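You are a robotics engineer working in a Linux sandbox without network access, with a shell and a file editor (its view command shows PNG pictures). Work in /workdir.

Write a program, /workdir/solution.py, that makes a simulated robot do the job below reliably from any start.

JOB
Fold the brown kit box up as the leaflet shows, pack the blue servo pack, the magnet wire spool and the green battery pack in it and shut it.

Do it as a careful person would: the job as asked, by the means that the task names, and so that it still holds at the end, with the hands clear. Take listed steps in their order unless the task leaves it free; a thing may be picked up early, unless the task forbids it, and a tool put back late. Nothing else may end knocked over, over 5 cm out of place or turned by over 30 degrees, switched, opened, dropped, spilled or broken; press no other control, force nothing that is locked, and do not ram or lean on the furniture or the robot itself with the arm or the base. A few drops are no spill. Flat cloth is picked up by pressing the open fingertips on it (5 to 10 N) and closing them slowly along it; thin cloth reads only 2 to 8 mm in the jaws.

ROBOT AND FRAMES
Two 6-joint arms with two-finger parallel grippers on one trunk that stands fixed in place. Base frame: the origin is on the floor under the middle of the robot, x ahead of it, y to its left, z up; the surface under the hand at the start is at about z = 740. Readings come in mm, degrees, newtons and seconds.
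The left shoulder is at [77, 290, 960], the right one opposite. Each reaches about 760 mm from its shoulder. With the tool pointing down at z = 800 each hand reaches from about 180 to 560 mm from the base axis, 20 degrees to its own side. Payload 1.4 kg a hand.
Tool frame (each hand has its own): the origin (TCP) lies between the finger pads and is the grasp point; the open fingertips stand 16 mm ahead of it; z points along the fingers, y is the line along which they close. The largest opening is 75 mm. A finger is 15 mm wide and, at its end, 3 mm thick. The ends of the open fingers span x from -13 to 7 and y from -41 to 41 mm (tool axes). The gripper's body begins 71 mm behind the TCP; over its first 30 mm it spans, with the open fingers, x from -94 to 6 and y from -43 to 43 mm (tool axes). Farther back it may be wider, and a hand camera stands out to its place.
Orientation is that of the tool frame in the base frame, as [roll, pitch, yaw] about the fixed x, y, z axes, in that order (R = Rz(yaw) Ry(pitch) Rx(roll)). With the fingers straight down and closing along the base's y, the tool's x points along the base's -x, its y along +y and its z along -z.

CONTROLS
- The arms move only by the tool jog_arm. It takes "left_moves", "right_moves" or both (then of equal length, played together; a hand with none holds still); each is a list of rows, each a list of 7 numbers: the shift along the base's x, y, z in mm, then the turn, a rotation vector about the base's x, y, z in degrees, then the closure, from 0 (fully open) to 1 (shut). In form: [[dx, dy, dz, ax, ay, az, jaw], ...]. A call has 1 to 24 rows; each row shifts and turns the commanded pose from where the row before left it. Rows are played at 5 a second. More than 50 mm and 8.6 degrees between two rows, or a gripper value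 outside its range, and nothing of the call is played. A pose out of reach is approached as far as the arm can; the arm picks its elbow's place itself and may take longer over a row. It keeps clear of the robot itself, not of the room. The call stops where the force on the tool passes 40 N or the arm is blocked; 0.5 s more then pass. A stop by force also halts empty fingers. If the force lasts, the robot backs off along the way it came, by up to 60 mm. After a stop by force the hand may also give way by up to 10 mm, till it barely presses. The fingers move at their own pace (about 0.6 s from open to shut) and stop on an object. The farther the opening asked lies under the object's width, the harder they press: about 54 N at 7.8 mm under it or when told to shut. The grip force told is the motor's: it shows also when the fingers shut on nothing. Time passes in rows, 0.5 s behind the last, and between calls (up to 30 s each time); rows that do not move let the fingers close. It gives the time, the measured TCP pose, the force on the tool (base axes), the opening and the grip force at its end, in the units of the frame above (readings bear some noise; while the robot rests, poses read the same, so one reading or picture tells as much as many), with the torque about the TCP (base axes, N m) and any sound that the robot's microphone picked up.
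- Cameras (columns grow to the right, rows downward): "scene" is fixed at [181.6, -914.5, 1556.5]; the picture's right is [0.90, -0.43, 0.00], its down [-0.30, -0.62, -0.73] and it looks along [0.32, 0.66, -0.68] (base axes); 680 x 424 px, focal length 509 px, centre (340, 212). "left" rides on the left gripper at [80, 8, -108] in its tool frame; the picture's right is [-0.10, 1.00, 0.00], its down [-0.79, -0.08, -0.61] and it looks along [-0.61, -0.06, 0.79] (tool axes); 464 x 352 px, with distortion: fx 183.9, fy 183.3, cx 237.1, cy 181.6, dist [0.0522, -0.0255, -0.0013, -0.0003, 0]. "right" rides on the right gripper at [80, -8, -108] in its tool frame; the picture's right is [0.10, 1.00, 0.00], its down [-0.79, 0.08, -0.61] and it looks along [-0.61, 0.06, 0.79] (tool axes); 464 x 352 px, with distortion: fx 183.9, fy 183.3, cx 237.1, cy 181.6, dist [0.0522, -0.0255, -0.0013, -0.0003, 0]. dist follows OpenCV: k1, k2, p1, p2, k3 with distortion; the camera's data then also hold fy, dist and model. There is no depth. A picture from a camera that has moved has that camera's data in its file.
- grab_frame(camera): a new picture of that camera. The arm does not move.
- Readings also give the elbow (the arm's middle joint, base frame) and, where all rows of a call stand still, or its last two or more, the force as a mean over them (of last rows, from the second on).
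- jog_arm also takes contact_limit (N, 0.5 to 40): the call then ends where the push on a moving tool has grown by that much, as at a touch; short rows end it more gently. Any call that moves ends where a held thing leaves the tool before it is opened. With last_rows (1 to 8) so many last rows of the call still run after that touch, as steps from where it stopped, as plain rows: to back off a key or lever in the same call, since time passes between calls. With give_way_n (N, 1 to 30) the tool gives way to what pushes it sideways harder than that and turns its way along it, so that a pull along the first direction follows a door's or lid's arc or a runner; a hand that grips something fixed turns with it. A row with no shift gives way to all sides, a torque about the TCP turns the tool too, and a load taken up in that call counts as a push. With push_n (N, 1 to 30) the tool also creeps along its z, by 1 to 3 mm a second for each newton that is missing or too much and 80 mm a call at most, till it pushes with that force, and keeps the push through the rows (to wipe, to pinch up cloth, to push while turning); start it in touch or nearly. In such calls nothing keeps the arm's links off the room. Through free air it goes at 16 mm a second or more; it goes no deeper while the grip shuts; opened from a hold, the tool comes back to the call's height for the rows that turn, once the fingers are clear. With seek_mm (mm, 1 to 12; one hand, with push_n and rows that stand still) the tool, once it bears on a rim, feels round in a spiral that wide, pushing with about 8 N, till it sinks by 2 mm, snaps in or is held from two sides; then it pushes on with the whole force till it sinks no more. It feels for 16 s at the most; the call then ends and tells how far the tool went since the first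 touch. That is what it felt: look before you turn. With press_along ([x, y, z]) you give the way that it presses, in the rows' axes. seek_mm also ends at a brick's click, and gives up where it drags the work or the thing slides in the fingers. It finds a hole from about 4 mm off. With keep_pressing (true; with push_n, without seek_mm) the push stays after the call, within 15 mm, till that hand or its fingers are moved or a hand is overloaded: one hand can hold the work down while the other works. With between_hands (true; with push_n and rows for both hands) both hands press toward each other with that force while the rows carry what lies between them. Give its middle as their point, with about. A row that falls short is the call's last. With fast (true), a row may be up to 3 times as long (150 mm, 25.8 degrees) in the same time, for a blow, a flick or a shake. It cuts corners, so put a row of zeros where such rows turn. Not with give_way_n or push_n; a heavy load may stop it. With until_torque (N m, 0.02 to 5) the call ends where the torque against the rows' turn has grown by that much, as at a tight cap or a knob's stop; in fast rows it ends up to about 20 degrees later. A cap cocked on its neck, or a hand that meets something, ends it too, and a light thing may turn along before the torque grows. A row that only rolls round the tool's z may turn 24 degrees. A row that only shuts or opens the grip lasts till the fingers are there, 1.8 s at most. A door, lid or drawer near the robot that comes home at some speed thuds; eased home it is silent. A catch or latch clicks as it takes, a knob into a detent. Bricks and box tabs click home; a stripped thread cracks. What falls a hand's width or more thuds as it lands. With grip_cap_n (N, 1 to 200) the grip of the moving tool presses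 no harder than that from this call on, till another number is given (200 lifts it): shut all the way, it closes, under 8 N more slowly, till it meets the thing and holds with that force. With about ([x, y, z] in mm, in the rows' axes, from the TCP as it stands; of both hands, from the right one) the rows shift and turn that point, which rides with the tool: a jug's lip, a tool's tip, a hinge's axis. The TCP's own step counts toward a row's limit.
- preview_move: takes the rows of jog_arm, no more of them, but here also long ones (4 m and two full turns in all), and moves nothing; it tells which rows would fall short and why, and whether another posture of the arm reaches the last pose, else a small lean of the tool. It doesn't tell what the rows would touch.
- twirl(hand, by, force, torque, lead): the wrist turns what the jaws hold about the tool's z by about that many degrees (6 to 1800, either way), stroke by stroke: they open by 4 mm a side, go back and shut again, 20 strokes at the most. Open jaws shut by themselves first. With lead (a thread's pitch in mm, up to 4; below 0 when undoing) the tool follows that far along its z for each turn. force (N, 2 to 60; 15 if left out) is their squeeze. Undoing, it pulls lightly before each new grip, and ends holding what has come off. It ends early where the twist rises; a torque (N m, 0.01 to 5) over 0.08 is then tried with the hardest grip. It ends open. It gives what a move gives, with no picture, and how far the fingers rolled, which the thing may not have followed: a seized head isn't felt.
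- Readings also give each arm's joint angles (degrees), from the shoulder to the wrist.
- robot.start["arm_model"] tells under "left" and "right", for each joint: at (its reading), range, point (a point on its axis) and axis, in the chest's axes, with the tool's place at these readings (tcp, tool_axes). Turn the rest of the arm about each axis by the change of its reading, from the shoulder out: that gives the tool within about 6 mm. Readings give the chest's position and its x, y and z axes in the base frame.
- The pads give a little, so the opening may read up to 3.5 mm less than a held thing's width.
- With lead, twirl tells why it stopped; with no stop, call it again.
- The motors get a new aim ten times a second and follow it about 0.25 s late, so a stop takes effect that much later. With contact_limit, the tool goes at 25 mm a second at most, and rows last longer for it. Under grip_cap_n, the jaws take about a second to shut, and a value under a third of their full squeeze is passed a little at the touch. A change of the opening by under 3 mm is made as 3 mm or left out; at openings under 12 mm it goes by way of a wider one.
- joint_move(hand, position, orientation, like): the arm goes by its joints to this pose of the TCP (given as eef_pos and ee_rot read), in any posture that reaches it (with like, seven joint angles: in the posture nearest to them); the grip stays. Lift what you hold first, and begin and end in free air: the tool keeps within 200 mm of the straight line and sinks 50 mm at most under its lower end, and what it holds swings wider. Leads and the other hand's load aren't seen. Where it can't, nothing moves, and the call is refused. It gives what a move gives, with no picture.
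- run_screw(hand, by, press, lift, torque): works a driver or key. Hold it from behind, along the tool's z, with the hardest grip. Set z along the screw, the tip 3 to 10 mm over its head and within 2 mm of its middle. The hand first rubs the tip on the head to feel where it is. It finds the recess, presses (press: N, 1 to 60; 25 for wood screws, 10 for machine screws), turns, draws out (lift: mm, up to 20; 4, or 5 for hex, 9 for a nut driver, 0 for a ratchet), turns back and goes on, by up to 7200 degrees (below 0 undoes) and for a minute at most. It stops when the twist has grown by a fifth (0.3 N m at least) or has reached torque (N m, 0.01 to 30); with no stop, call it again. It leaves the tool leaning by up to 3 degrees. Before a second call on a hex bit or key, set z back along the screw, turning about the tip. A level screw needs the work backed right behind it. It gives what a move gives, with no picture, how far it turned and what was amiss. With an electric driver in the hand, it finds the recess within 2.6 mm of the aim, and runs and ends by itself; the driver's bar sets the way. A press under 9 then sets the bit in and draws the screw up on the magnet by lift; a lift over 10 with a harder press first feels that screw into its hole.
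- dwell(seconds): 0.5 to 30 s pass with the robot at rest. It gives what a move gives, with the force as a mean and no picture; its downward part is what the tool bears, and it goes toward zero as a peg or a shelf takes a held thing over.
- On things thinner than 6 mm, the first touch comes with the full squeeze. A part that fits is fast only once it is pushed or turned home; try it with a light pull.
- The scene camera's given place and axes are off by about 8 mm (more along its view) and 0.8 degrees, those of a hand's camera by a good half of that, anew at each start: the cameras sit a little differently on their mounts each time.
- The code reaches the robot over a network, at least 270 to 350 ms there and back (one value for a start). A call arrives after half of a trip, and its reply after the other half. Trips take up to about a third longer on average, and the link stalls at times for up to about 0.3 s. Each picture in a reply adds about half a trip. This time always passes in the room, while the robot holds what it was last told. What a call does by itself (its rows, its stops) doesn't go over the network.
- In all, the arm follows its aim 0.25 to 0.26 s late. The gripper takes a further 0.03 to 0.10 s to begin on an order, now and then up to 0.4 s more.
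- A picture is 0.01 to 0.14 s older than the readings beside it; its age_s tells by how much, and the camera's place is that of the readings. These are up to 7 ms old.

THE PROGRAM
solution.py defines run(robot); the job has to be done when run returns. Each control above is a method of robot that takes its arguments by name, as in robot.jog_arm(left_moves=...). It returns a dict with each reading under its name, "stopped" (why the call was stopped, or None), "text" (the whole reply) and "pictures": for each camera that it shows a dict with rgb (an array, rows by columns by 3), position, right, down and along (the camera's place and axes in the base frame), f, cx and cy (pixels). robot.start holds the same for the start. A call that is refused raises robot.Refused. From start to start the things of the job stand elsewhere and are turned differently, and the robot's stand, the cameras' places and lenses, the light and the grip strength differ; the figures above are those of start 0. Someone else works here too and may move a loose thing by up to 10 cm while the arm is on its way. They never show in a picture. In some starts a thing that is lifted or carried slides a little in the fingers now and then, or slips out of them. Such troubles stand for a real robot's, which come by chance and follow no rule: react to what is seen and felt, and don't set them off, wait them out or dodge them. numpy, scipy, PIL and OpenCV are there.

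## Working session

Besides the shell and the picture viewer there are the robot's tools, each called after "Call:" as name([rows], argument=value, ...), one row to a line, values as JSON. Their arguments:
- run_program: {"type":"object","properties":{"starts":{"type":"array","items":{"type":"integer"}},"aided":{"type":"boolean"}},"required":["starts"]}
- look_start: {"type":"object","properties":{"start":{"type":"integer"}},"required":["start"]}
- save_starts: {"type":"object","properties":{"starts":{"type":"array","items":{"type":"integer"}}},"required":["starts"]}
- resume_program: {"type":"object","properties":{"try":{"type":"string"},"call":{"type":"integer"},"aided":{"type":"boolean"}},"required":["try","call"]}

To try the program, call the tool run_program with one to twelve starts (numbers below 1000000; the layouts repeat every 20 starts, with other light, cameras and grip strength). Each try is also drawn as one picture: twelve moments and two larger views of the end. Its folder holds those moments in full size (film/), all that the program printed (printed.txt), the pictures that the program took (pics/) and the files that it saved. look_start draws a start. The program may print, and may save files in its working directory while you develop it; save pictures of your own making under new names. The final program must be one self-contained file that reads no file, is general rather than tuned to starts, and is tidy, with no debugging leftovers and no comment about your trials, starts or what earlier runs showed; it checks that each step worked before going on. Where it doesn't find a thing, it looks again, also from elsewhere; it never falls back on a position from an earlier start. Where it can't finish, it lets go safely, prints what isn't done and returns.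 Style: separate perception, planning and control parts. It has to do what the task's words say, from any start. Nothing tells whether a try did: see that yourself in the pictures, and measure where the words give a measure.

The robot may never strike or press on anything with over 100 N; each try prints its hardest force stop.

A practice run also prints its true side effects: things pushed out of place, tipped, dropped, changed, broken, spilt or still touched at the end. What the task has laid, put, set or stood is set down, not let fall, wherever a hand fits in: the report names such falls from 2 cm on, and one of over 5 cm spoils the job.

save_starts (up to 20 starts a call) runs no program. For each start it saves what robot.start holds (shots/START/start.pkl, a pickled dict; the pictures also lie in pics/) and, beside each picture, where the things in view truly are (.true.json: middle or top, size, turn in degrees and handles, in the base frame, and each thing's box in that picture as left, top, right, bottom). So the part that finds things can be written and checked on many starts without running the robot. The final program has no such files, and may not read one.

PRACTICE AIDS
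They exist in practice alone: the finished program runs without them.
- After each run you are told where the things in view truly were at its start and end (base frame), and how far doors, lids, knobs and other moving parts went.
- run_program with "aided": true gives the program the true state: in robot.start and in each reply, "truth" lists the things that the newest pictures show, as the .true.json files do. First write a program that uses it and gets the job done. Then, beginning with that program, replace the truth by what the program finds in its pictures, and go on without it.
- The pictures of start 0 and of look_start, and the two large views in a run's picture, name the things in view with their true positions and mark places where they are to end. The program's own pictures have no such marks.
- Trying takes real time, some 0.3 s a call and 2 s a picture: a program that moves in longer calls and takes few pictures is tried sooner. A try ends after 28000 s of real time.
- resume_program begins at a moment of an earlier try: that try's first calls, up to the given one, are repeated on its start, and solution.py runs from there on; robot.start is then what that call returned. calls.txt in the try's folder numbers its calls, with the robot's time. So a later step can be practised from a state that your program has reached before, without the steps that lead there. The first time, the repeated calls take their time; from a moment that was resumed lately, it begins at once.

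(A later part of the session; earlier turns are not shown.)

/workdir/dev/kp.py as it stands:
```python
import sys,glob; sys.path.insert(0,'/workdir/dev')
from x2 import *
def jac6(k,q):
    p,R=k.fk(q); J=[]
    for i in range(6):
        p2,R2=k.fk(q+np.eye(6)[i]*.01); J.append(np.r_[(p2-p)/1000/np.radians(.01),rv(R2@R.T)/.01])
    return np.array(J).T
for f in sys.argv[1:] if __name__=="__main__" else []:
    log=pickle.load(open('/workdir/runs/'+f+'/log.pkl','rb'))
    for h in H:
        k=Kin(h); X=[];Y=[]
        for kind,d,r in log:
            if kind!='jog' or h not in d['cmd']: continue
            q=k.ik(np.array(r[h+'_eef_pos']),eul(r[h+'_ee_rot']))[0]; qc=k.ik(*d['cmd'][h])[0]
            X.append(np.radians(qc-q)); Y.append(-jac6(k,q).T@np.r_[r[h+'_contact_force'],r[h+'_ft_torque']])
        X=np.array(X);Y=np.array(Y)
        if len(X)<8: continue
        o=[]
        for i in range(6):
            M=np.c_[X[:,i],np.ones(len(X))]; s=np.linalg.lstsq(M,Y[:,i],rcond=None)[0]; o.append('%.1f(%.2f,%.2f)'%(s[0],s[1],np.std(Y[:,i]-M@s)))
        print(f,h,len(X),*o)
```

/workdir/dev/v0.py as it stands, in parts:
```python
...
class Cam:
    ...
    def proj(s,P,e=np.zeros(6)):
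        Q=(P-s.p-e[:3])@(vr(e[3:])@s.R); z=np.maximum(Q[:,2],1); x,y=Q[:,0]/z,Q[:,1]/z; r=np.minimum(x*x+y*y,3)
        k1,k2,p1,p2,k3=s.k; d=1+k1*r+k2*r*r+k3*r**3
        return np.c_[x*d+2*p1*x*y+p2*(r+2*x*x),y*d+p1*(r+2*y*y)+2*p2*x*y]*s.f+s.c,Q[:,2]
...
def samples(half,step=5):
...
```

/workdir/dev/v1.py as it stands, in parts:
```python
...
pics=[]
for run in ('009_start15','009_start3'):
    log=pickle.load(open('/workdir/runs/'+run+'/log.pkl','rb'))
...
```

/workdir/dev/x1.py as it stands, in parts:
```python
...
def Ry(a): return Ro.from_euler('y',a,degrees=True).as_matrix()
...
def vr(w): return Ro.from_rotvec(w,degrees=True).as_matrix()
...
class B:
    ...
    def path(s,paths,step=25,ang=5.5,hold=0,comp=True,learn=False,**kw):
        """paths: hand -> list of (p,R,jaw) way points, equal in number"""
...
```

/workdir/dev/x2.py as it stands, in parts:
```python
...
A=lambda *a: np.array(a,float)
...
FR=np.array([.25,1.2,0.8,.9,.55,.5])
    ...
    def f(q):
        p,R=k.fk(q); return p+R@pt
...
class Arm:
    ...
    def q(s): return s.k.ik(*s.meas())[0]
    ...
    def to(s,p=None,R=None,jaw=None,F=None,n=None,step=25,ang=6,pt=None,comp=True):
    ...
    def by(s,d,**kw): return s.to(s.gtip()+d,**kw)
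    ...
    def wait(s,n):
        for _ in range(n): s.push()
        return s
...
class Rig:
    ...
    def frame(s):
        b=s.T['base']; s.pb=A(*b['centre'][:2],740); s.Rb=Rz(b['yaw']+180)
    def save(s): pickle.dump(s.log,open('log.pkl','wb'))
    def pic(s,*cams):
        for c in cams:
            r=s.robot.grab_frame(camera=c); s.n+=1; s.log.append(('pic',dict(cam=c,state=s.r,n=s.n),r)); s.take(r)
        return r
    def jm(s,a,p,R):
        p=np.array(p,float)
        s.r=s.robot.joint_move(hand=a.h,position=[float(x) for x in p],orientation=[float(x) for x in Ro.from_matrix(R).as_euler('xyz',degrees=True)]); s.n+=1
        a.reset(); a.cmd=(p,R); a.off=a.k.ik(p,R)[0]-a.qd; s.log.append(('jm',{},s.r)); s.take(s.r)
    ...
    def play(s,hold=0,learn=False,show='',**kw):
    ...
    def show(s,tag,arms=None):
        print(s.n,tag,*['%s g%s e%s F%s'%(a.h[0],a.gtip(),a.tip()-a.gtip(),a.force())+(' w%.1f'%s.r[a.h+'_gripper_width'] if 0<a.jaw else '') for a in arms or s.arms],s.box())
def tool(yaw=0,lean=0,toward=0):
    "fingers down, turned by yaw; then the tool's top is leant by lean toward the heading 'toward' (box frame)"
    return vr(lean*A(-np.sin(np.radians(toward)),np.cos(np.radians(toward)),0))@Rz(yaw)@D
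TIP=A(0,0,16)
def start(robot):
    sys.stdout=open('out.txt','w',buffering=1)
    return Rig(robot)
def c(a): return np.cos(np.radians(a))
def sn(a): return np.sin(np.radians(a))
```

View /workdir/view/a.png

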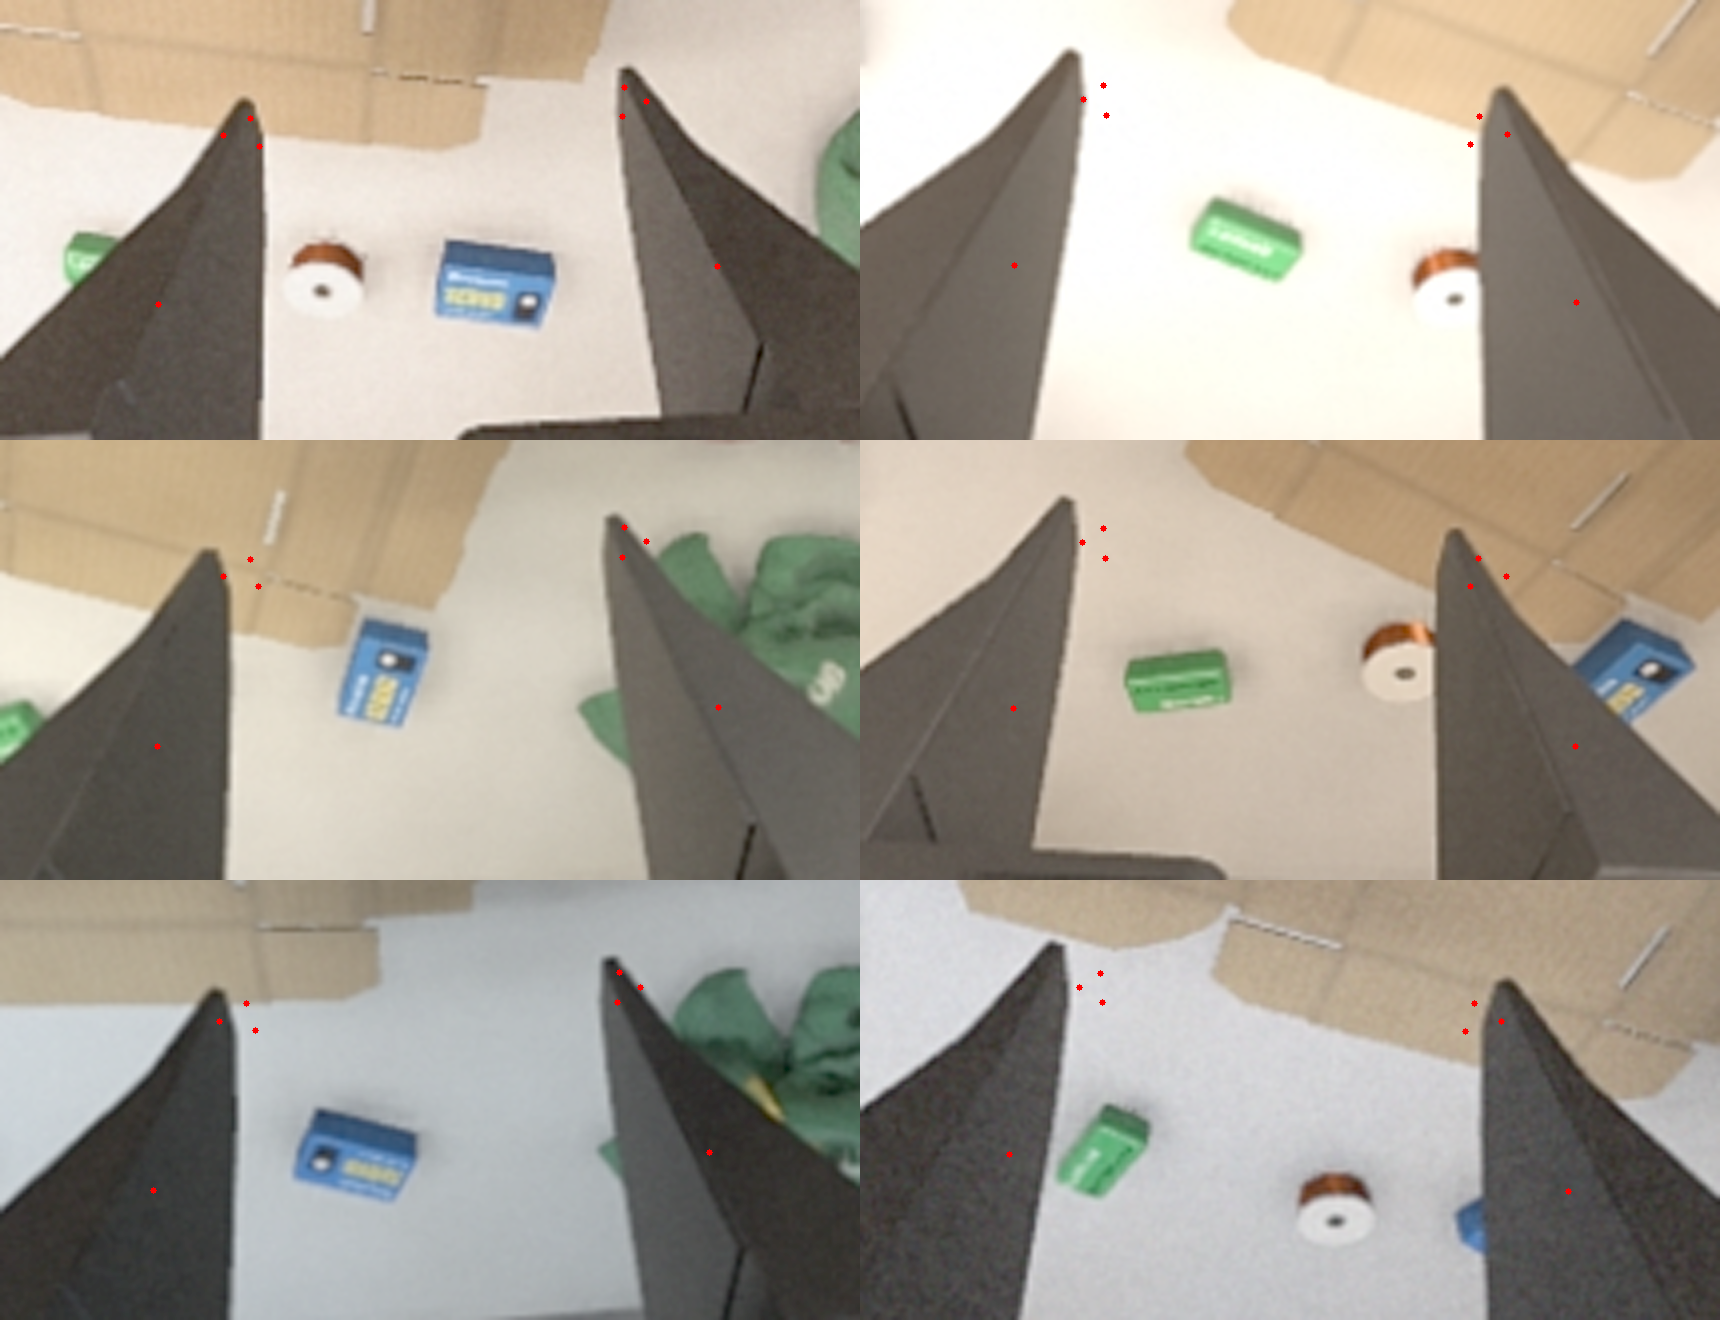

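```bash
cd /workdir; cat > dev/v3.py <<'EOF'
from v0 import *
APEX=np.array([[5.,-39,16],[5.,39,16]])
def apexes(cam,p,R,lum=None):
    lum=cam.lum if lum is None else lum; out=[]
    for a in APEX:
        x,b=cam.proj(p+np.array([a,a+[-12,np.sign(a[1])*3,-30]])@R.T)[0]; x0,y0=np.round(x).astype(int)-[20,18]
        P=cv2.resize(lum[y0:y0+48,x0:x0+41],None,fx=4,fy=4,interpolation=cv2.INTER_CUBIC)
        dark=np.percentile(P[-60:],25); bg=np.percentile(P[:40],30)
        n,lab,st,_=cv2.connectedComponentsWithStats((P<(dark+bg)/2).astype(np.uint8)); k=np.bincount(lab[-8:].ravel(),minlength=n)[1:].argmax()+1
        yy,xx=np.nonzero(lab==k); i=np.argsort(yy,kind='stable')[:120]
        out.append([(xx[i].mean()+.5)/4-.5+x0,(yy[i].mean()+.5)/4-.5+y0-1.2,bg/dark])
    return np.array(out)
def mount(cam,p,R,X):
    P=p+APEX@R.T
    s=least_squares(lambda v:np.r_[(cam.proj(P,np.r_[R@v[:3],R@v[3:]])[0]-X[:,:2]).ravel()/.3,v[:3]/3,v[3:]/.3],np.zeros(6))
    return s.x,np.abs(s.fun[:4]).max()*.3
if __name__=='__main__':
  for h in H:
    M=[]
    for i in range(20):
        st=pickle.load(open(f'/workdir/shots/{i}/start.pkl','rb'))
        cam=Cam(st['pictures'][h]); p=np.array(st[h+'_eef_pos']); R=eul(st[h+'_ee_rot']); X=apexes(cam,p,R); m,r=mount(cam,p,R,X); M.append(np.r_[m,r,X[:,2].min(),R.T@(cam.p-p),cam.f[0]])
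    M=np.array(M); print(h); print(M[:8]); g=(M[:,6]<.5)&(M[:,7]>1.8); print(g.sum(),'mean',M[g].mean(0),'sd',M[g].std(0))
EOF
cd dev; python3 v3.py
```

```text
left
[[   2.8    0.1   -3.7    0.1    0.    -0.2    0.1    2.5   79.7    7.  -108.5  183.9]
 [  -5.    -1.6   -0.9    0.1   -0.1   -0.     0.     2.8   80.5    8.2 -108.7  183.9]
 [  -4.    -3.7    2.9    0.1   -0.    -0.     0.1    3.    79.     8.1 -108.8  183.9]
 [  -0.6    4.2    3.8   -0.1    0.    -0.1    0.1    2.8   79.8    7.  -108.3  183.9]
 [   5.1    3.6    3.8   -0.2    0.2    0.1    0.1    2.2   79.     7.9 -108.6  183.9]
 [   0.5    3.2    1.     0.     0.    -0.2    0.1    4.4   80.6    7.7 -108.5  183.9]
 [  -7.7   -2.9    5.2   -0.1   -0.1    0.3    0.2    1.1   80.9    7.8 -109.1  183.9]
 [   4.     4.7   -3.1   -0.1    0.    -0.1    0.1    2.2   79.     7.8 -108.5  183.9]]
17 mean [  -0.7    0.7    1.4    0.     0.    -0.1    0.1    2.7   79.8    7.8 -108.6  183.9] sd [4.1 3.1 5.1 0.1 0.1 0.2 0.1 0.6 0.7 0.5 0.2 0. ]
right
[[  -7.2    1.9    8.4   -0.    -0.     0.     0.1    2.4   79.1   -8.7 -108.3  183.9]
 [  -1.7    0.1    4.3   -0.     0.     0.     0.1    3.    80.4   -8.1 -108.4  183.9]
 [   1.     4.9   -3.    -0.2   -0.     0.1    0.1    2.8   79.3   -7.3 -108.1  183.9]
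 [   0.8    6.1   -3.6   -0.2   -0.    -0.     0.1    2.3   79.6   -8.3 -108.   183.9]
 [  -6.2    4.1   12.4   -0.1    0.     0.1    0.2    2.5   79.2   -7.3 -108.3  183.9]
 [  -9.7    2.4   14.2   -0.2   -0.     0.2    0.2    2.9   80.4   -8.1 -108.1  183.9]
 [  -4.2   -0.5    8.5    0.1    0.    -0.2    0.1    2.8   80.7   -8.3 -108.   183.9]
 [   2.5   -0.5   -1.4   -0.2    0.     0.3    0.2    2.    79.6   -7.2 -108.3  183.9]]
17 mean [  -2.9    0.9    4.5   -0.    -0.     0.     0.1    2.7   79.9   -7.8 -108.2  183.9] sd [4.  2.5 5.  0.1 0.  0.1 0.  0.3 0.7 0.4 0.2 0. ]
```

```bash
cd /workdir; cat > dev/v4.py <<'EOF'
from v3 import *
half=np.array([(0,176),(28.5,176),(28.5,179),(63,179),(63,176),(79.5,176),(81,124),(84,124),(84,74.5),(87,74.5),(87,129.8),(120,129.8),(131,112),(131,71.2),(133.4,71.2),(133.4,-71.2),(131,-71.2),(131,-108),(120,-126.4),(87,-126.4),(87,-74.5),(84,-74.5),(84,-123.7),(79.5,-123.7),(79.5,-128),(93,-135),(107,-151),(121,-176),(121,-240),(79.5,-256),(79.5,-262.7),(75,-262.7),(63,-302.7),(0,-302.7)],float)
def info(cam,pb,Rb,e):
    S,N=samples(half); N3=np.c_[N,0*N[:,0]]@Rb.T; P=pb+np.c_[S,0*S[:,0]]@Rb.T
    x,z=cam.proj(P,e); ok=(z>30)&(x[:,0]>0)&(x[:,0]<463)&(x[:,1]>0)&(x[:,1]<351)
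    ok[ok]=cam.lum[x[ok,1].astype(int),x[ok,0].astype(int)]>70
    P=P[ok];x=x[ok]; t=cam.proj(P+np.cross(N3[ok],[0,0,1]),e)[0]-x; n=np.c_[-t[:,1],t[:,0]]; n/=np.linalg.norm(n,axis=1)[:,None]
    J=np.array([((cam.proj(P,e+np.eye(6)[i]*.01)[0]-x)*n).sum(1)/.01 for i in range(6)]).T
    return np.linalg.cholesky(J.T@J/len(J)).T
out=[]
for run in ('009_start15','009_start3'):
    log=pickle.load(open('/workdir/runs/'+run+'/log.pkl','rb'))
    b=[t for k,d,r in log for t in r.get('truth',[]) if t['name']=='brown kit box'][0]; pb=A(*b['centre'][:2],740); Rb=Rz(b['yaw']+180)
    for h in H:
        M=[];Z=[]
        for i,(k,d,r) in enumerate(log):
            if k!='pic' or d['cam']!=h: continue
            cam=Cam(r['pictures'][h]); st=d['state']; p=np.array(st[h+'_eef_pos']); R=eul(st[h+'_ee_rot'])
            if st[h+'_gripper_width']>70:
                X=apexes(cam,p,R); m,rs=mount(cam,p,R,X)
                if X[:,2].min()>1.8: M.append(m)
            e,n,md=fit(cam,pb,Rb,half); q=Kin(h).ik(p,R)[0]; lag=Kin(h).ik(*log[i-1][1]['cmd'][h])[0]-q
            Z.append(dict(run=run,h=h,p=p,R=R,cp=cam.p,cR=cam.R,e=e,n=n,q=q,lag=lag,I=info(cam,pb,Rb,e),pb=pb))
        print(run,h,np.median(M,0),np.std(M,0),len(M))
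        for z in Z: z['m']=np.median(M,0)
        out+=Z
pickle.dump(out,open('cal.pkl','wb'))
EOF
cat > dev/v5.py <<'EOF'
from v3 import *
from kp import jac6
Z=pickle.load(open('cal.pkl','rb'))
def grav(k,q):
    "rough gravity torques, N m"
    Zr=Rz(k.s*q[0]); a=Ry(q[1]); b=Ry(q[1]+q[2]); cc=Ry(q[1]+q[2]+q[3]); p,R=k.fk(q)
    J2=k.o+Zr@A(20,0,0); E=J2+Zr@a@[0,0,264]; J4=E+Zr@b@[-60,0,245]; W=J4+Zr@cc@[0,0,74]; G=p+R@A(-30,0,-110)
    ms=[(1.3,(J2+E)/2,1),(1.0,(E+J4)/2,2),(.45,(J4+W)/2,3),(.4,W,4),(.9,G,5)]
    ax=[A(0,0,k.s),Zr@A(0,1,0),Zr@A(0,1,0),Zr@A(0,1,0),k.s*Zr@cc@A(1,0,0),k.s*R[:,2]]; pt=[k.o,J2,E,J4,W,W]
    return np.array([sum(np.cross(x-pt[i],[0,0,-9.81*m])@ax[i] for m,x,l in ms if l>=i)/1000 for i in range(6)])
for z in Z: z['g']=grav(Kin(z['h']),z['q'])
def go(run,mode):
    Y=[z for z in Z if z['run']==run]
    def pred(z,v):
        w=v[3:].reshape(2,-1)[H.index(z['h'])]; k=Kin(z['h'])
        dq=w[:6]*(mode>0)+(mode>1)*w[12:18]*z['g']+(mode>2)*w[18:24]*np.tanh(z['lag']/FR*2)
        p0,R0=k.fk(z['q']); p,R=k.fk(z['q']+dq); m=z['m']+w[6:12]
        cp=p+R@(R0.T@(z['cp']-p0)+m[:3]); cR=R@vr(m[3:])@R0.T; tip=p+R@TIP; Q=Rz(-v[2])
        f=lambda x:z['pb']+Q@(x-z['pb']-A(v[0],v[1],0))
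        return np.r_[f(cp)-z['cp'],rv(Q@cR)],f(tip)-p0-R0@TIP,tip-p0-R0@TIP,rv(R@R0.T)
    sg=np.r_[.4,.4,.3,np.tile(np.r_[[1.5]*6,[.7]*3,[.3]*3,[.2,.2,.2,1,1,1],[.4]*6],2)]
    def res(v): return np.concatenate([z['I']@(pred(z,v)[0]-z['e'])/.25 for z in Y]+[v/sg])
    s=least_squares(res,np.zeros(len(sg)),loss='soft_l1')
    E=[]
    for z in Y:
        e=pred(z,s.x)[0]-z['e']; E.append(e[:3]+np.radians(np.cross(e[3:],z['p']+z['R']@TIP-z['cp'])))
    print(run,mode,'px rms %.2f'%(np.sqrt((s.fun[:len(Y)*6]**2).sum()/len(Y))*.25),'tip rms',np.sqrt((np.array(E)**2).mean(0)))
    if mode>0:
        np.set_printoptions(precision=2)
        for w,h in zip(s.x[3:].reshape(2,-1),H): print('    ',h,w[:6],w[6:12],w[12:18] if mode>1 else '',w[18:] if mode>2 else '','tip err',np.mean([pred(z,s.x)[2] for z in Y if z['h']==h],0).round(1),np.std([pred(z,s.x)[2] for z in Y if z['h']==h],0).round(1))
for run in ('009_start15','009_start3'):
    for mode in (0,1,2,3): go(run,mode)
EOF
cd dev; python3 v4.py; python3 v5.py
```

```text
009_start15 left [ 3.7  3.1 -0.6 -0.1  0.1  0. ] [3.7 2.4 6.6 0.1 0.  0.1] 6
009_start15 right [ 2.5 -0.2  5.  -0.1  0.1  0.1] [1.4 0.9 2.  0.1 0.  0.1] 5
009_start3 left [-0.4  3.4  3.6 -0.1  0.  -0.1] [5.7 3.2 7.3 0.5 0.  1.1] 5
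009_start3 right [ 0.9  6.  -3.7 -0.2 -0.   0. ] [5.9 2.4 8.9 0.3 0.  0.7] 6
009_start15 0 px rms 2.12 tip rms [1.7 4.  2. ]
009_start15 1 px rms 1.21 tip rms [1.6 2.4 1.5]
     left [-1.1   0.86 -0.26  0.75 -0.49 -0.53] [ 3.56 -0.43 -3.15 -0.23 -0.9   0.27]   tip err [ 1.3  6.6 -4.8] [1.8 1.  1.5]
     right [ 0.43  0.87 -0.51 -0.59  0.14  0.17] [ 3.43  0.6  -3.75 -0.1  -0.04 -0.26]   tip err [ 0.6  4.5 -3.4] [1.2 0.5 1. ]
009_start15 2 px rms 1.19 tip rms [1.51 2.53 1.51]
     left [-0.9   0.55 -1.43  0.66 -0.61 -1.02] [ 2.28 -0.16  0.2  -0.37 -0.49  0.14] [ 0.   -0.05  0.24  0.66  0.55 -0.35]  tip err [ 0.8  5.3 -1.4] [1.1 1.4 1.4]
     right [ 0.08 -0.94  1.82 -0.77  0.19  0.36] [ 3.01  0.59 -0.59 -0.1   0.08 -0.24] [ 0.    0.1  -0.34  1.13  0.79  0.14]  tip err [ 0.9  1.  -0.2] [0.7 0.4 1.2]
009_start15 3 px rms 1.01 tip rms [1.58 2.13 1.54]
     left [-0.99  0.78 -2.09  0.65 -0.64 -0.77] [ 1.91 -0.37 -0.24 -0.48 -0.52  0.25] [-0.   -0.07  0.39  0.46  0.41 -1.57] [-0.15 -0.08 -0.11 -0.11 -0.14 -0.11] tip err [ 0.9  5.9 -1.6] [1.2 2.  1.7]
     right [ 0.05 -0.93  0.2  -0.23  0.08 -0.04] [ 2.76  0.25 -0.15 -0.07  0.15 -0.12] [-0.    0.09 -0.05  0.07  0.54  0.01] [-0.16 -0.09 -0.07 -0.15 -0.11 -0.16] tip err [1.  0.9 0.3] [1.2 1.  1.2]
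009_start3 0 px rms 38.68 tip rms [20.51 10.56 31.17]
009_start3 1 px rms 36.32 tip rms [18.95 11.31 26.98]
     left [-2.79 -0.28  1.87  4.38  0.74  0.79] [-0.48 -0.39  0.6   0.22 -0.05  0.11]   tip err [-8.6 33.9 -8.9] [6.4 3.9 7.3]
     right [ 2.58  0.2   0.78 -2.37  0.34  1.3 ] [ 2.15 -0.18 -6.6  -0.05 -0.39  0.11]   tip err [-8.6 15.9 -3.2] [3.4 3.2 1.3]
009_start3 2 px rms 34.67 tip rms [18.75 11.15 25.17]
     left [-2.6  -0.72  0.18  5.16  0.75  0.42] [-0.05  0.14 10.41  0.52  0.28 -0.06] [-0.   -0.11  0.26  1.24  3.83 -0.31]  tip err [-9.  33.4 -1.1] [5.4 4.3 8.4]
     right [ 2.46 -2.25  2.11 -1.81  0.43  1.58] [ 2.17 -0.15 -1.04  0.01 -0.13  0.1 ] [-0.    0.13 -0.21  1.18  2.26  0.21]  tip err [-9.9 13.5  2.6] [3.2 3.5 1.6]
009_start3 3 px rms 26.10 tip rms [19.58 12.   19.62]
     left [ -3.99 -12.14   4.74   6.83  -2.57  -1.12] [-0.66  7.52 63.99  0.02  5.38 -0.44] [-0.   -0.2  -0.02  9.15 19.15  1.35] [-1.03 -0.16 -1.51 -0.5   0.71  1.15] tip err [-17.4  41.2  49.7] [13.7 12.9 17.8]
     right [ 1.15 -2.13  1.53 -1.88  0.34  1.61] [ 1.74 -0.29 -1.4   0.08 -0.26  0.16] [ 0.    0.12 -0.06  0.61  1.57 -0.04] [-0.19 -0.04  0.01 -0.05 -0.1  -0.1 ] tip err [-3.9  7.2  1.7] [2.1 1.7 1.5]
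```

```bash
cd /workdir; cat > dev/p1.py <<'EOF'
from x2 import *
Z=A(0,0,1)
def along(out,cam,lean=0,roll=0):
    """closing direction along out; camera on the side cam (horizontal, square to out); top leant outward by lean and toward the camera by roll.
    returns R and the sign of the outer finger's tool y"""
    x=np.array(cam,float); y=np.cross(-Z,x); R=np.array([x,y,-Z]).T
    return vr(np.cross(Z,out)*lean)@vr(np.cross(Z,x)*roll)@R,np.sign(y@out)
def cap(g,a,n): 
    a.wait(1); g.play(grip_cap_n=n)
def pinch_lift(g,a,o,out,cam,Lf,b=14,roll=0,th=60,press=12,grip=5):
    w0=min(75,Lf+b+10); R,sg=along(out,cam,3,roll); B=o-out*b+Z*2.7
    a.to(B+Z*25,R,1-w0/75,pt=A(3,-sg*w0/2,16)); g.play(learn=True,grip_cap_n=grip)
    a.to(B,step=9).to(F=-Z*press); g.play(hold=1,show='down')
    a.to(jaw=1,pt=A(3,-sg*(Lf+b)/2,16)).to(B).wait(5); g.play(show='pinch')
    for t in np.linspace(0,th,9)[1:]:
        e=A(Lf*c(t)+b,Lf*sn(t)); ph=np.degrees(np.arctan2(e[1],e[0]))
        a.to(B,along(out,cam,3-ph,roll)[0],pt=A(3,-sg*np.linalg.norm(e)/2,16),n=1)
    g.play(hold=2,show='turned')
    a.to(jaw=0,F=A(0,0,0),n=2).by(Z*30,n=2); g.play(show='let go',grip_cap_n=200)
def hold(g,a,p,R,f=20,jaw=0):
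    a.to(p+Z*25,R,jaw,pt=TIP); g.play(); a.to(p+Z*2.7,step=9).to(F=-Z*f); g.play()
def unhold(g,a,up=70): a.to(F=A(0,0,0),n=2).by(Z*up)
def fold(g,a,o,out,cam,Lf,t0=28,t1=178,lean=8,roll=0,d=14):
    R,sg=along(out,cam,lean,roll); up=-R[:,2]; up=up/up[2]
    def P(t):
        n=out*sn(t)-Z*c(t); r=out*c(t)+Z*sn(t)
        if t<90: return o+Z*1.4+r*Lf+n*1.4-up*d*min(1,(1.4+Lf*sn(t)-4)/d)
        return o+Z*1.4+r*(Lf-d)+n*1.4
    a.to(P(t0)+out*14+Z*45,R,0,pt=A(3,sg*37.5,16)); g.play(learn=True)
    a.to(P(t0)+out*14,step=12).to(P(t0),n=2); g.play(show='at edge')
    for t in np.linspace(t0,100,6)[1:]: a.to(P(t),n=1)
    g.play(show='up')
    for t in np.linspace(100,t1,7)[1:]: a.to(P(t),n=1)
    a.to(F=-Z*4,n=1); g.play(hold=2,show='over')
    a.to(F=A(0,0,0),n=1)
    for t in np.linspace(t1,80,7)[1:]: a.to(P(t),n=1)
    a.by(out*8+Z*40); g.play(show='back')
def ear(g,a,su,sv,R,t1=150,r=42,z=27,rad=9):
    o=A(su*84,sv*71.2,z); V=A(0,sv,0); I=A(-su,0,0)
    P=lambda t:o+r*(V*c(t)+I*sn(t))+rad*(V*sn(t)-I*c(t))
    a.to(P(-15)+Z*45,R,1,pt=TIP); g.play(learn=True)
    a.to(P(-15),step=15)
    for t in np.linspace(-15,90,8)[1:]: a.to(P(t),n=1)
    g.play(show='ear 90')
    for t in np.linspace(90,t1,6)[1:]: a.to(P(t),n=1)
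    g.play(hold=2,show='ear over')
    for t in np.linspace(t1,65,5)[1:]: a.to(P(t),n=1)
    a.by(Z*45); g.play(show='ear back')
X=A(1,0,0); Y=A(0,1,0)
def begin(robot):
    g=start(robot); L,R=g.arms; L.corr=A(1,6,-1); R.corr=A(1,1,-3); return g,L,R
EOF
cat > solution.py <<'EOF'
import sys; sys.path.insert(0,'/workdir/dev')
from p1 import *
def run(robot):
    g,L,R=begin(robot)
    try:
        g.jm(L,[310,240,920],D); g.jm(R,[330,-260,900],D)
        g.pic('scene'); g.frame()
        L.to(A(60,60,110),along(X,Y)[0]); g.play(); g.pic('left')
        pinch_lift(g,L,A(84,40,0),X,Y,49.5,roll=10); g.frame()
        hold(g,R,A(0,-135,0),tool(0,0,0)@Ry(0))
        fold(g,L,A(84,40,0),X,Y,49.5,roll=15); g.frame()
        L.to(A(-60,60,110),along(X,Y)[0]); unhold(g,R); g.play(); g.pic('left')
        pinch_lift(g,L,A(-84,40,0),-X,Y,49.5,roll=15); g.frame()
        hold(g,R,A(0,-135,0),tool(0,0,0)@Ry(0))
        fold(g,L,A(-84,40,0),-X,Y,49.5,roll=15); g.frame()
        L.to(A(0,110,130),along(X,Y)[0]); g.play(); g.pic('left'); g.show('sides')
        ear(g,L,1,1,tool(-45,5,90)); ear(g,L,-1,1,tool(-45,5,90))
        L.to(A(0,110,130),along(X,Y)[0]); g.play(); g.pic('left','scene'); g.show('ears')
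    finally: g.save()
EOF
```

```text
(no output)
```

Call:
run_program(starts=[15], aided=true)

```text
start 15: the program ran to its end; ended at 94 s after 44 calls; force stops 0; side effects: kit box back is still touched; kit box lid is still touched; picture: runs/016_start15/film.png
truly, at the start (base frame, mm): brown kit box middle [370.0, 62.0, 741.0], turned -179.0 degrees; blue servo pack middle [599.0, 108.0, 752.0], turned 80.0 degrees; brown kit box inside top [370.0, 60.0, 743.0], turned -179.0 degrees; magnet wire spool middle [598.0, -19.0, 751.0], turned 16.0 degrees; green battery pack middle [564.0, -115.0, 751.0], turned -117.0 degrees; brown kit box right lid wing middle [276.0, -137.0, 741.0], turned to 0.0 degrees (shut 90.0, open 0.0); brown kit box right front ear middle [259.0, 160.0, 741.0], turned to -0.0 degrees (shut 90.0, open 0.0); brown kit box front wall middle [368.0, 161.0, 741.0], turned to -0.0 degrees (shut 90.0, open 0.0); brown kit box lid middle [374.0, -132.0, 741.0], turned to 0.0 degrees (shut 90.0, open 0.0); brown kit box wall top middle [367.0, 189.0, 741.0], turned to -0.0 degrees (shut 90.0, open 0.0); brown kit box right side middle [261.0, 59.0, 741.0], turned to -0.0 degrees (shut 90.0, open 0.0); brown kit box right back ear middle [264.0, -39.0, 741.0], turned to 0.0 degrees (shut 90.0, open 0.0); brown kit box inner wall middle [367.0, 216.0, 741.0], turned to 0.0 degrees (shut 90.0, open 0.0); brown kit box back wall middle [372.0, -38.0, 741.0], turned to -0.0 degrees (shut 90.0, open 0.0); brown kit box lid flap middle [376.0, -221.0, 741.0], turned to 0.0 degrees (shut 90.0, open 0.0); brown kit box left lid wing middle [472.0, -133.0, 741.0], turned to 0.0 degrees (shut 90.0, open 0.0)
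truly, at the end (base frame, mm): brown kit box middle [366.0, 62.0, 741.0], turned -178.0 degrees; blue servo pack middle [599.0, 108.0, 752.0], turned 80.0 degrees; brown kit box inside top [366.0, 60.0, 743.0], turned -178.0 degrees; magnet wire spool middle [598.0, -19.0, 751.0], turned 16.0 degrees; green battery pack middle [564.0, -115.0, 751.0], turned -117.0 degrees; brown kit box back wall middle [369.0, -37.0, 741.0], turned to -0.0 degrees (shut 90.0, open 0.0); brown kit box lid middle [372.0, -131.0, 741.0], turned to 0.0 degrees (shut 90.0, open 0.0); brown kit box right back ear middle [261.0, -40.0, 742.0], turned to 0.2 degrees (shut 90.0, open 0.0); brown kit box right lid wing middle [274.0, -138.0, 742.0], turned to 0.1 degrees (shut 90.0, open 0.0); brown kit box left back ear middle [477.0, -33.0, 742.0], turned to 0.2 degrees (shut 90.0, open 0.0); brown kit box left lid wing middle [470.0, -131.0, 742.0], turned to 0.1 degrees (shut 90.0, open 0.0); brown kit box front wall middle [362.0, 161.0, 742.0], turned to 0.0 degrees (shut 90.0, open 0.0); brown kit box wall top middle [361.0, 189.0, 742.0], turned to -0.0 degrees (shut 90.0, open 0.0); brown kit box lid flap middle [375.0, -221.0, 741.0], turned to 0.0 degrees (shut 90.0, open 0.0); brown kit box inner wall middle [361.0, 216.0, 742.0], turned to -0.0 degrees (shut 90.0, open 0.0); brown kit box right side middle [257.0, 58.0, 742.0], turned to 0.0 degrees (shut 90.0, open 0.0)
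truly, parts that move: brown kit box right lid wing turns from 90 (shut) to 0 (open) degrees: 0 at the start, 0 to 0.1 on the way, 0.1 at the end; brown kit box right front ear turns from 90 (shut) to 0 (open) degrees: -0 at the start, -0 to 0.1 on the way, 0.1 at the end; brown kit box front wall turns from 90 (shut) to 0 (open) degrees: -0 at the start, -0 to 0.1 on the way, 0 at the end; brown kit box lid turns from 90 (shut) to 0 (open) degrees: 0 at the start, 0 to 0 on the way, 0 at the end; brown kit box wall top turns from 90 (shut) to 0 (open) degrees: -0 at the start, -0 to -0 on the way, -0 at the end; brown kit box right side turns from 90 (shut) to 0 (open) degrees: -0 at the start, -0 to 0.2 on the way, 0 at the end; brown kit box right back ear turns from 90 (shut) to 0 (open) degrees: 0 at the start, 0 to 0.2 on the way, 0.2 at the end; brown kit box inner wall turns from 90 (shut) to 0 (open) degrees: 0 at the start, 0 to 0 on the way, -0 at the end
```

```bash
cd /workdir; cat $(ls -d runs/*|tail -1)/out.txt
```

```text
7 down l g[70.  40.   2.7] e[-1.1  1.7  0.2] F[-1.7 -0.6 15.9] w71.6 B[0. 0. 1.] -179.0/0 
8 pinch l g[70.  40.   2.7] e[ 4.5 -0.7 -0.9] F[ 3.6 -1.2 11.1] w50.7 B[0. 0. 2.] -179.0/0 
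9 turned l g[70.  40.   2.7] e[-13.7   4.2 -17.1] F[ 0.6 -1.3  8.7] w0.0 B[-1.  0.  1.] -179.0/0 
10 let go l g[70.  40.  32.7] e[2.5 2.8 4.9] F[-0.9  1.1 -1.9] B[-3.   0.1  2. ] -178.0/0 
14 at edge l g[126.4  36.2   9.4] e[ 2.1  0.9 -3.6] F[ 6.1 -2.3 -1.9] B[0. 0. 1.] -178.0/0 
15 up l g[79.2 40.  36.6] e[-3.5  1.  -5.9] F[ 5.2 -1.9 -0.5] B[0. 0. 1.] -178.0/0 
16 over l g[48.6 40.   4. ] e[-3.7  1.4 -1.1] F[-0.5  0.4  7.9] B[0. 0. 1.] -178.0/0 
17 back l g[100.   36.2  75.9] e[ 2.4 -2.6 -1.4] F[-0.2 -0.3 -1.8] B[0. 0. 1.] -178.0/0 
21 down l g[-70.   40.    2.7] e[-5.2  2.6  0.3] F[ 0.6 -0.3 22.8] w71.9 B[0. 0. 1.] -178.0/0 
22 pinch l g[-70.   40.    2.7] e[-4.6  2.5  0.8] F[-4.   0.  17.5] w59.1 B[-1.  0.  1.] -178.0/0 
23 turned l g[-70.   40.    2.7] e[  4.5   3.3 -11.6] F[-2.   1.3  6.4] w21.6 B[-2.   0.1  1. ] -178.0/0 
24 let go l g[-70.   40.   32.7] e[ 0.8 -3.8  0.8] F[ 0.5 -0.3 -2.4] B[-1.  0.  2.] -178.0/0 
28 at edge l g[-126.4   36.2    9.4] e[-1.2  1.2 -0.1] F[-2.4  1.2  2.5] B[0. 0. 1.] -178.0/0 
29 up l g[-79.2  40.   36.6] e[ 0.4 -1.1  0.3] F[-3.7  2.2  0.4] B[0. 0. 1.] -178.0/0 
30 over l g[-48.6  40.    4. ] e[-2.8  1.1 -0.1] F[-2.2  1.9  6.8] B[0. 0. 1.] -178.0/0 
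31 back l g[-100.    36.2   75.9] e[ 5.6 -4.4  1.5] F[ 0.8  0.8 -1.6] B[0. 0. 1.] -178.0/0 
33 sides l g[ -0. 110. 130.] e[ 3.1 -3.  -1. ] F[-4.1  1.7 -0.4] r g[   0.  -135.     2.7] e[-3.2 -0.1 -3.5] F[ 0.4  0.9 22. ] B[0. 0. 1.] -178.0/0 
35 ear 90 l g[42.  80.2 27. ] e[-3.   1.  -4.5] F[-1.5  2.3  0. ] w0.0 B[0. 0. 1.] -178.0/0 
36 ear over l g[55.2 39.3 27. ] e[-0.7  0.9  1.2] F[-4.3  3.8  1. ] w0.0 B[0. 0. 1.] -178.0/0 
37 ear back l g[49.7 97.1 72. ] e[ 2.6 -1.3 -0.1] F[-0.  -1.  -1.1] w0.0 B[0. 0. 1.] -178.0/0 
39 ear 90 l g[-42.   80.2  27. ] e[ 2.4 -1.8  0.5] F[-3.2  2.3  0.6] w0.0 B[0. 0. 1.] -178.0/0 
40 ear over l g[-55.2  39.3  27. ] e[-1.   0.2 -0. ] F[-1.8  2.7 -0.1] w0.0 B[0. 0. 1.] -178.0/0 
41 ear back l g[-49.7  97.1  72. ] e[ 2.6 -3.   2.1] F[-0.9 -0.5 -2.6] w0.0 B[0. 0. 1.] -178.0/0 
44 ears l g[ -0. 110. 130.] e[-1.   0.1 -0.8] F[ 0.6  0.8 -2.4] w0.0 r g[   0.  -135.     2.7] e[-3.2 -0.1 -3.5] F[ 0.2 -0.3 22.6] B[0. 0. 1.] -178.0/0 
```

```bash
cd /workdir; python3 - <<'EOF'
s=open('dev/p1.py').read()
s=s.replace("a.to(B,step=9).to(F=-Z*press); g.play(hold=1,show='down')","a.to(B,step=9).to(F=-Z*press,pt=a.pt*[1,.4,1]); a.pt=a.pt/[1,.4,1]; g.play(hold=1,show='down')")
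s=s.replace("a.to(jaw=1,pt=A(3,-sg*(Lf+b)/2,16)).to(B).wait(5); g.play(show='pinch')","a.to(B,jaw=1,pt=A(3,-sg*(Lf+b)/2,16)).wait(5); g.play(show='pinch'); g.pic(a.h)")
s=s.replace("pt=A(3,-sg*np.linalg.norm(e)/2,16),n=1)\n","pt=A(3,-sg*np.linalg.norm(e)/2,16),n=1)\n        if t<16: g.play(show='t')\n")
s+='''
def poke(g,a,o,out,cam,Lf,roll=0,lean=10,th=60,pre=7):
    R,sg=along(out,cam,lean,roll); E=o+out*Lf
    a.to(E+out*12+Z*25,R,0,pt=A(3,sg*37.5,16)); g.play(learn=True)
    a.to(E+out*12,step=9).to(F=-Z*5,n=1).to(E,n=3).to(F=-out*pre-Z*3,n=2); g.play(hold=1,show='edge')
    d=a.tip()-E
    for t in (4,8,13,19,26,34,43,52,th):
        r=out*c(t)+Z*sn(t); n=-out*sn(t)+Z*c(t)
        a.to(o+d+r*Lf,F=-r*pre*(1-t/120)+n*2,n=1)
        if t==13: g.play(show='13')
    g.play(hold=1,show='lifted')
    a.to(o+d+r*Lf+out*20,F=A(0,0,0),n=2); g.play(hold=1,show='released')
'''
open('dev/p1.py','w').write(s)
EOF
cat > solution.py <<'EOF'
import sys; sys.path.insert(0,'/workdir/dev')
from p1 import *
def run(robot):
    g,L,R=begin(robot)
    try:
        g.jm(L,[310,240,920],D); g.jm(R,[330,-260,900],D)
        g.pic('scene'); g.frame()
        L.to(A(60,60,110),along(X,Y)[0]); g.play(); g.pic('left')
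        pinch_lift(g,L,A(84,40,0),X,Y,49.5,roll=10,press=26,grip=4); g.frame()
        hold(g,R,A(0,-90,0),tool(0,0,0),25)
        if g.T['left side']['now']<15: poke(g,L,A(84,45,0),X,Y,49.5,roll=15,lean=6)
        fold(g,L,A(84,45,0),X,Y,49.5,roll=15); g.frame()
        L.to(A(-60,60,110),along(X,Y)[0]); g.play(); g.pic('left')
        poke(g,L,A(-84,45,0),-X,Y,49.5,roll=15)
        fold(g,L,A(-84,45,0),-X,Y,49.5,roll=15); g.frame()
        L.to(A(0,110,130),along(X,Y)[0]); g.play(); g.pic('left'); g.show('sides')
        if g.T['left side']['now']<60: return
        ear(g,L,1,1,tool(-45,5,90)); ear(g,L,-1,1,tool(-45,5,90))
        L.to(A(0,110,130),along(X,Y)[0]); g.play(); g.pic('left','scene'); g.show('ears')
    finally: g.save()
EOF
```

```text
(no output)
```

Call:
run_program(starts=[15], aided=true)

```text
start 15: the program ran to its end; ended at 55 s after 39 calls; force stops 1, the hardest at 43 N; side effects: none; picture: runs/017_start15/film.png
truly, at the start (base frame, mm): brown kit box middle [370.0, 62.0, 741.0], turned -179.0 degrees; blue servo pack middle [599.0, 108.0, 752.0], turned 80.0 degrees; brown kit box inside top [370.0, 60.0, 743.0], turned -179.0 degrees; magnet wire spool middle [598.0, -19.0, 751.0], turned 16.0 degrees; green battery pack middle [564.0, -115.0, 751.0], turned -117.0 degrees; brown kit box right lid wing middle [276.0, -137.0, 741.0], turned to 0.0 degrees (shut 90.0, open 0.0); brown kit box right front ear middle [259.0, 160.0, 741.0], turned to -0.0 degrees (shut 90.0, open 0.0); brown kit box front wall middle [368.0, 161.0, 741.0], turned to -0.0 degrees (shut 90.0, open 0.0); brown kit box lid middle [374.0, -132.0, 741.0], turned to 0.0 degrees (shut 90.0, open 0.0); brown kit box wall top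 middle [367.0, 189.0, 741.0], turned to -0.0 degrees (shut 90.0, open 0.0); brown kit box right side middle [261.0, 59.0, 741.0], turned to -0.0 degrees (shut 90.0, open 0.0); brown kit box right back ear middle [264.0, -39.0, 741.0], turned to 0.0 degrees (shut 90.0, open 0.0); brown kit box inner wall middle [367.0, 216.0, 741.0], turned to 0.0 degrees (shut 90.0, open 0.0); brown kit box back wall middle [372.0, -38.0, 741.0], turned to -0.0 degrees (shut 90.0, open 0.0); brown kit box lid flap middle [376.0, -221.0, 741.0], turned to 0.0 degrees (shut 90.0, open 0.0); brown kit box left lid wing middle [472.0, -133.0, 741.0], turned to 0.0 degrees (shut 90.0, open 0.0)
truly, at the end (base frame, mm): brown kit box middle [360.0, 67.0, 742.0], turned -178.0 degrees; blue servo pack middle [599.0, 108.0, 752.0], turned 80.0 degrees; brown kit box inside top [360.0, 65.0, 743.0], turned -178.0 degrees; magnet wire spool middle [598.0, -19.0, 751.0], turned 16.0 degrees; green battery pack middle [564.0, -115.0, 751.0], turned -117.0 degrees; brown kit box back wall middle [364.0, -32.0, 742.0], turned to -0.0 degrees (shut 90.0, open 0.0); brown kit box front wall middle [357.0, 166.0, 742.0], turned to 0.1 degrees (shut 90.0, open 0.0); brown kit box wall top middle [356.0, 194.0, 742.0], turned to -0.0 degrees (shut 90.0, open 0.0); brown kit box lid middle [367.0, -126.0, 741.0], turned to 0.0 degrees (shut 90.0, open 0.0); brown kit box inner wall middle [355.0, 221.0, 742.0], turned to -0.0 degrees (shut 90.0, open 0.0); brown kit box right back ear middle [255.0, -36.0, 742.0], turned to 0.9 degrees (shut 90.0, open 0.0); brown kit box left front ear middle [465.0, 171.0, 742.0], turned to 1.0 degrees (shut 90.0, open 0.0); brown kit box right lid wing middle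 [269.0, -133.0, 742.0], turned to 0.0 degrees (shut 90.0, open 0.0); brown kit box right front ear middle [248.0, 163.0, 742.0], turned to 0.1 degrees (shut 90.0, open 0.0); brown kit box left side middle [469.0, 71.0, 742.0], turned to 0.0 degrees (shut 90.0, open 0.0); brown kit box left back ear middle [472.0, -28.0, 742.0], turned to 1.2 degrees (shut 90.0, open 0.0)
truly, parts that move: brown kit box right lid wing turns from 90 (shut) to 0 (open) degrees: 0 at the start, 0 to 0 on the way, 0 at the end; brown kit box right front ear turns from 90 (shut) to 0 (open) degrees: -0 at the start, -0 to 0.1 on the way, 0.1 at the end; brown kit box front wall turns from 90 (shut) to 0 (open) degrees: -0 at the start, -0 to 0.3 on the way, 0.1 at the end; brown kit box lid turns from 90 (shut) to 0 (open) degrees: 0 at the start, 0 to 0 on the way, 0 at the end; brown kit box wall top turns from 90 (shut) to 0 (open) degrees: -0 at the start, -0.1 to -0 on the way, -0 at the end; brown kit box right side turns from 90 (shut) to 0 (open) degrees: -0 at the start, -0 to -0 on the way, 0 at the end; brown kit box right back ear turns from 90 (shut) to 0 (open) degrees: 0 at the start, 0 to 1.3 on the way, 0.9 at the end; brown kit box inner wall turns from 90 (shut) to 0 (open) degrees: 0 at the start, 0 to 0 on the way, -0 at the end
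```

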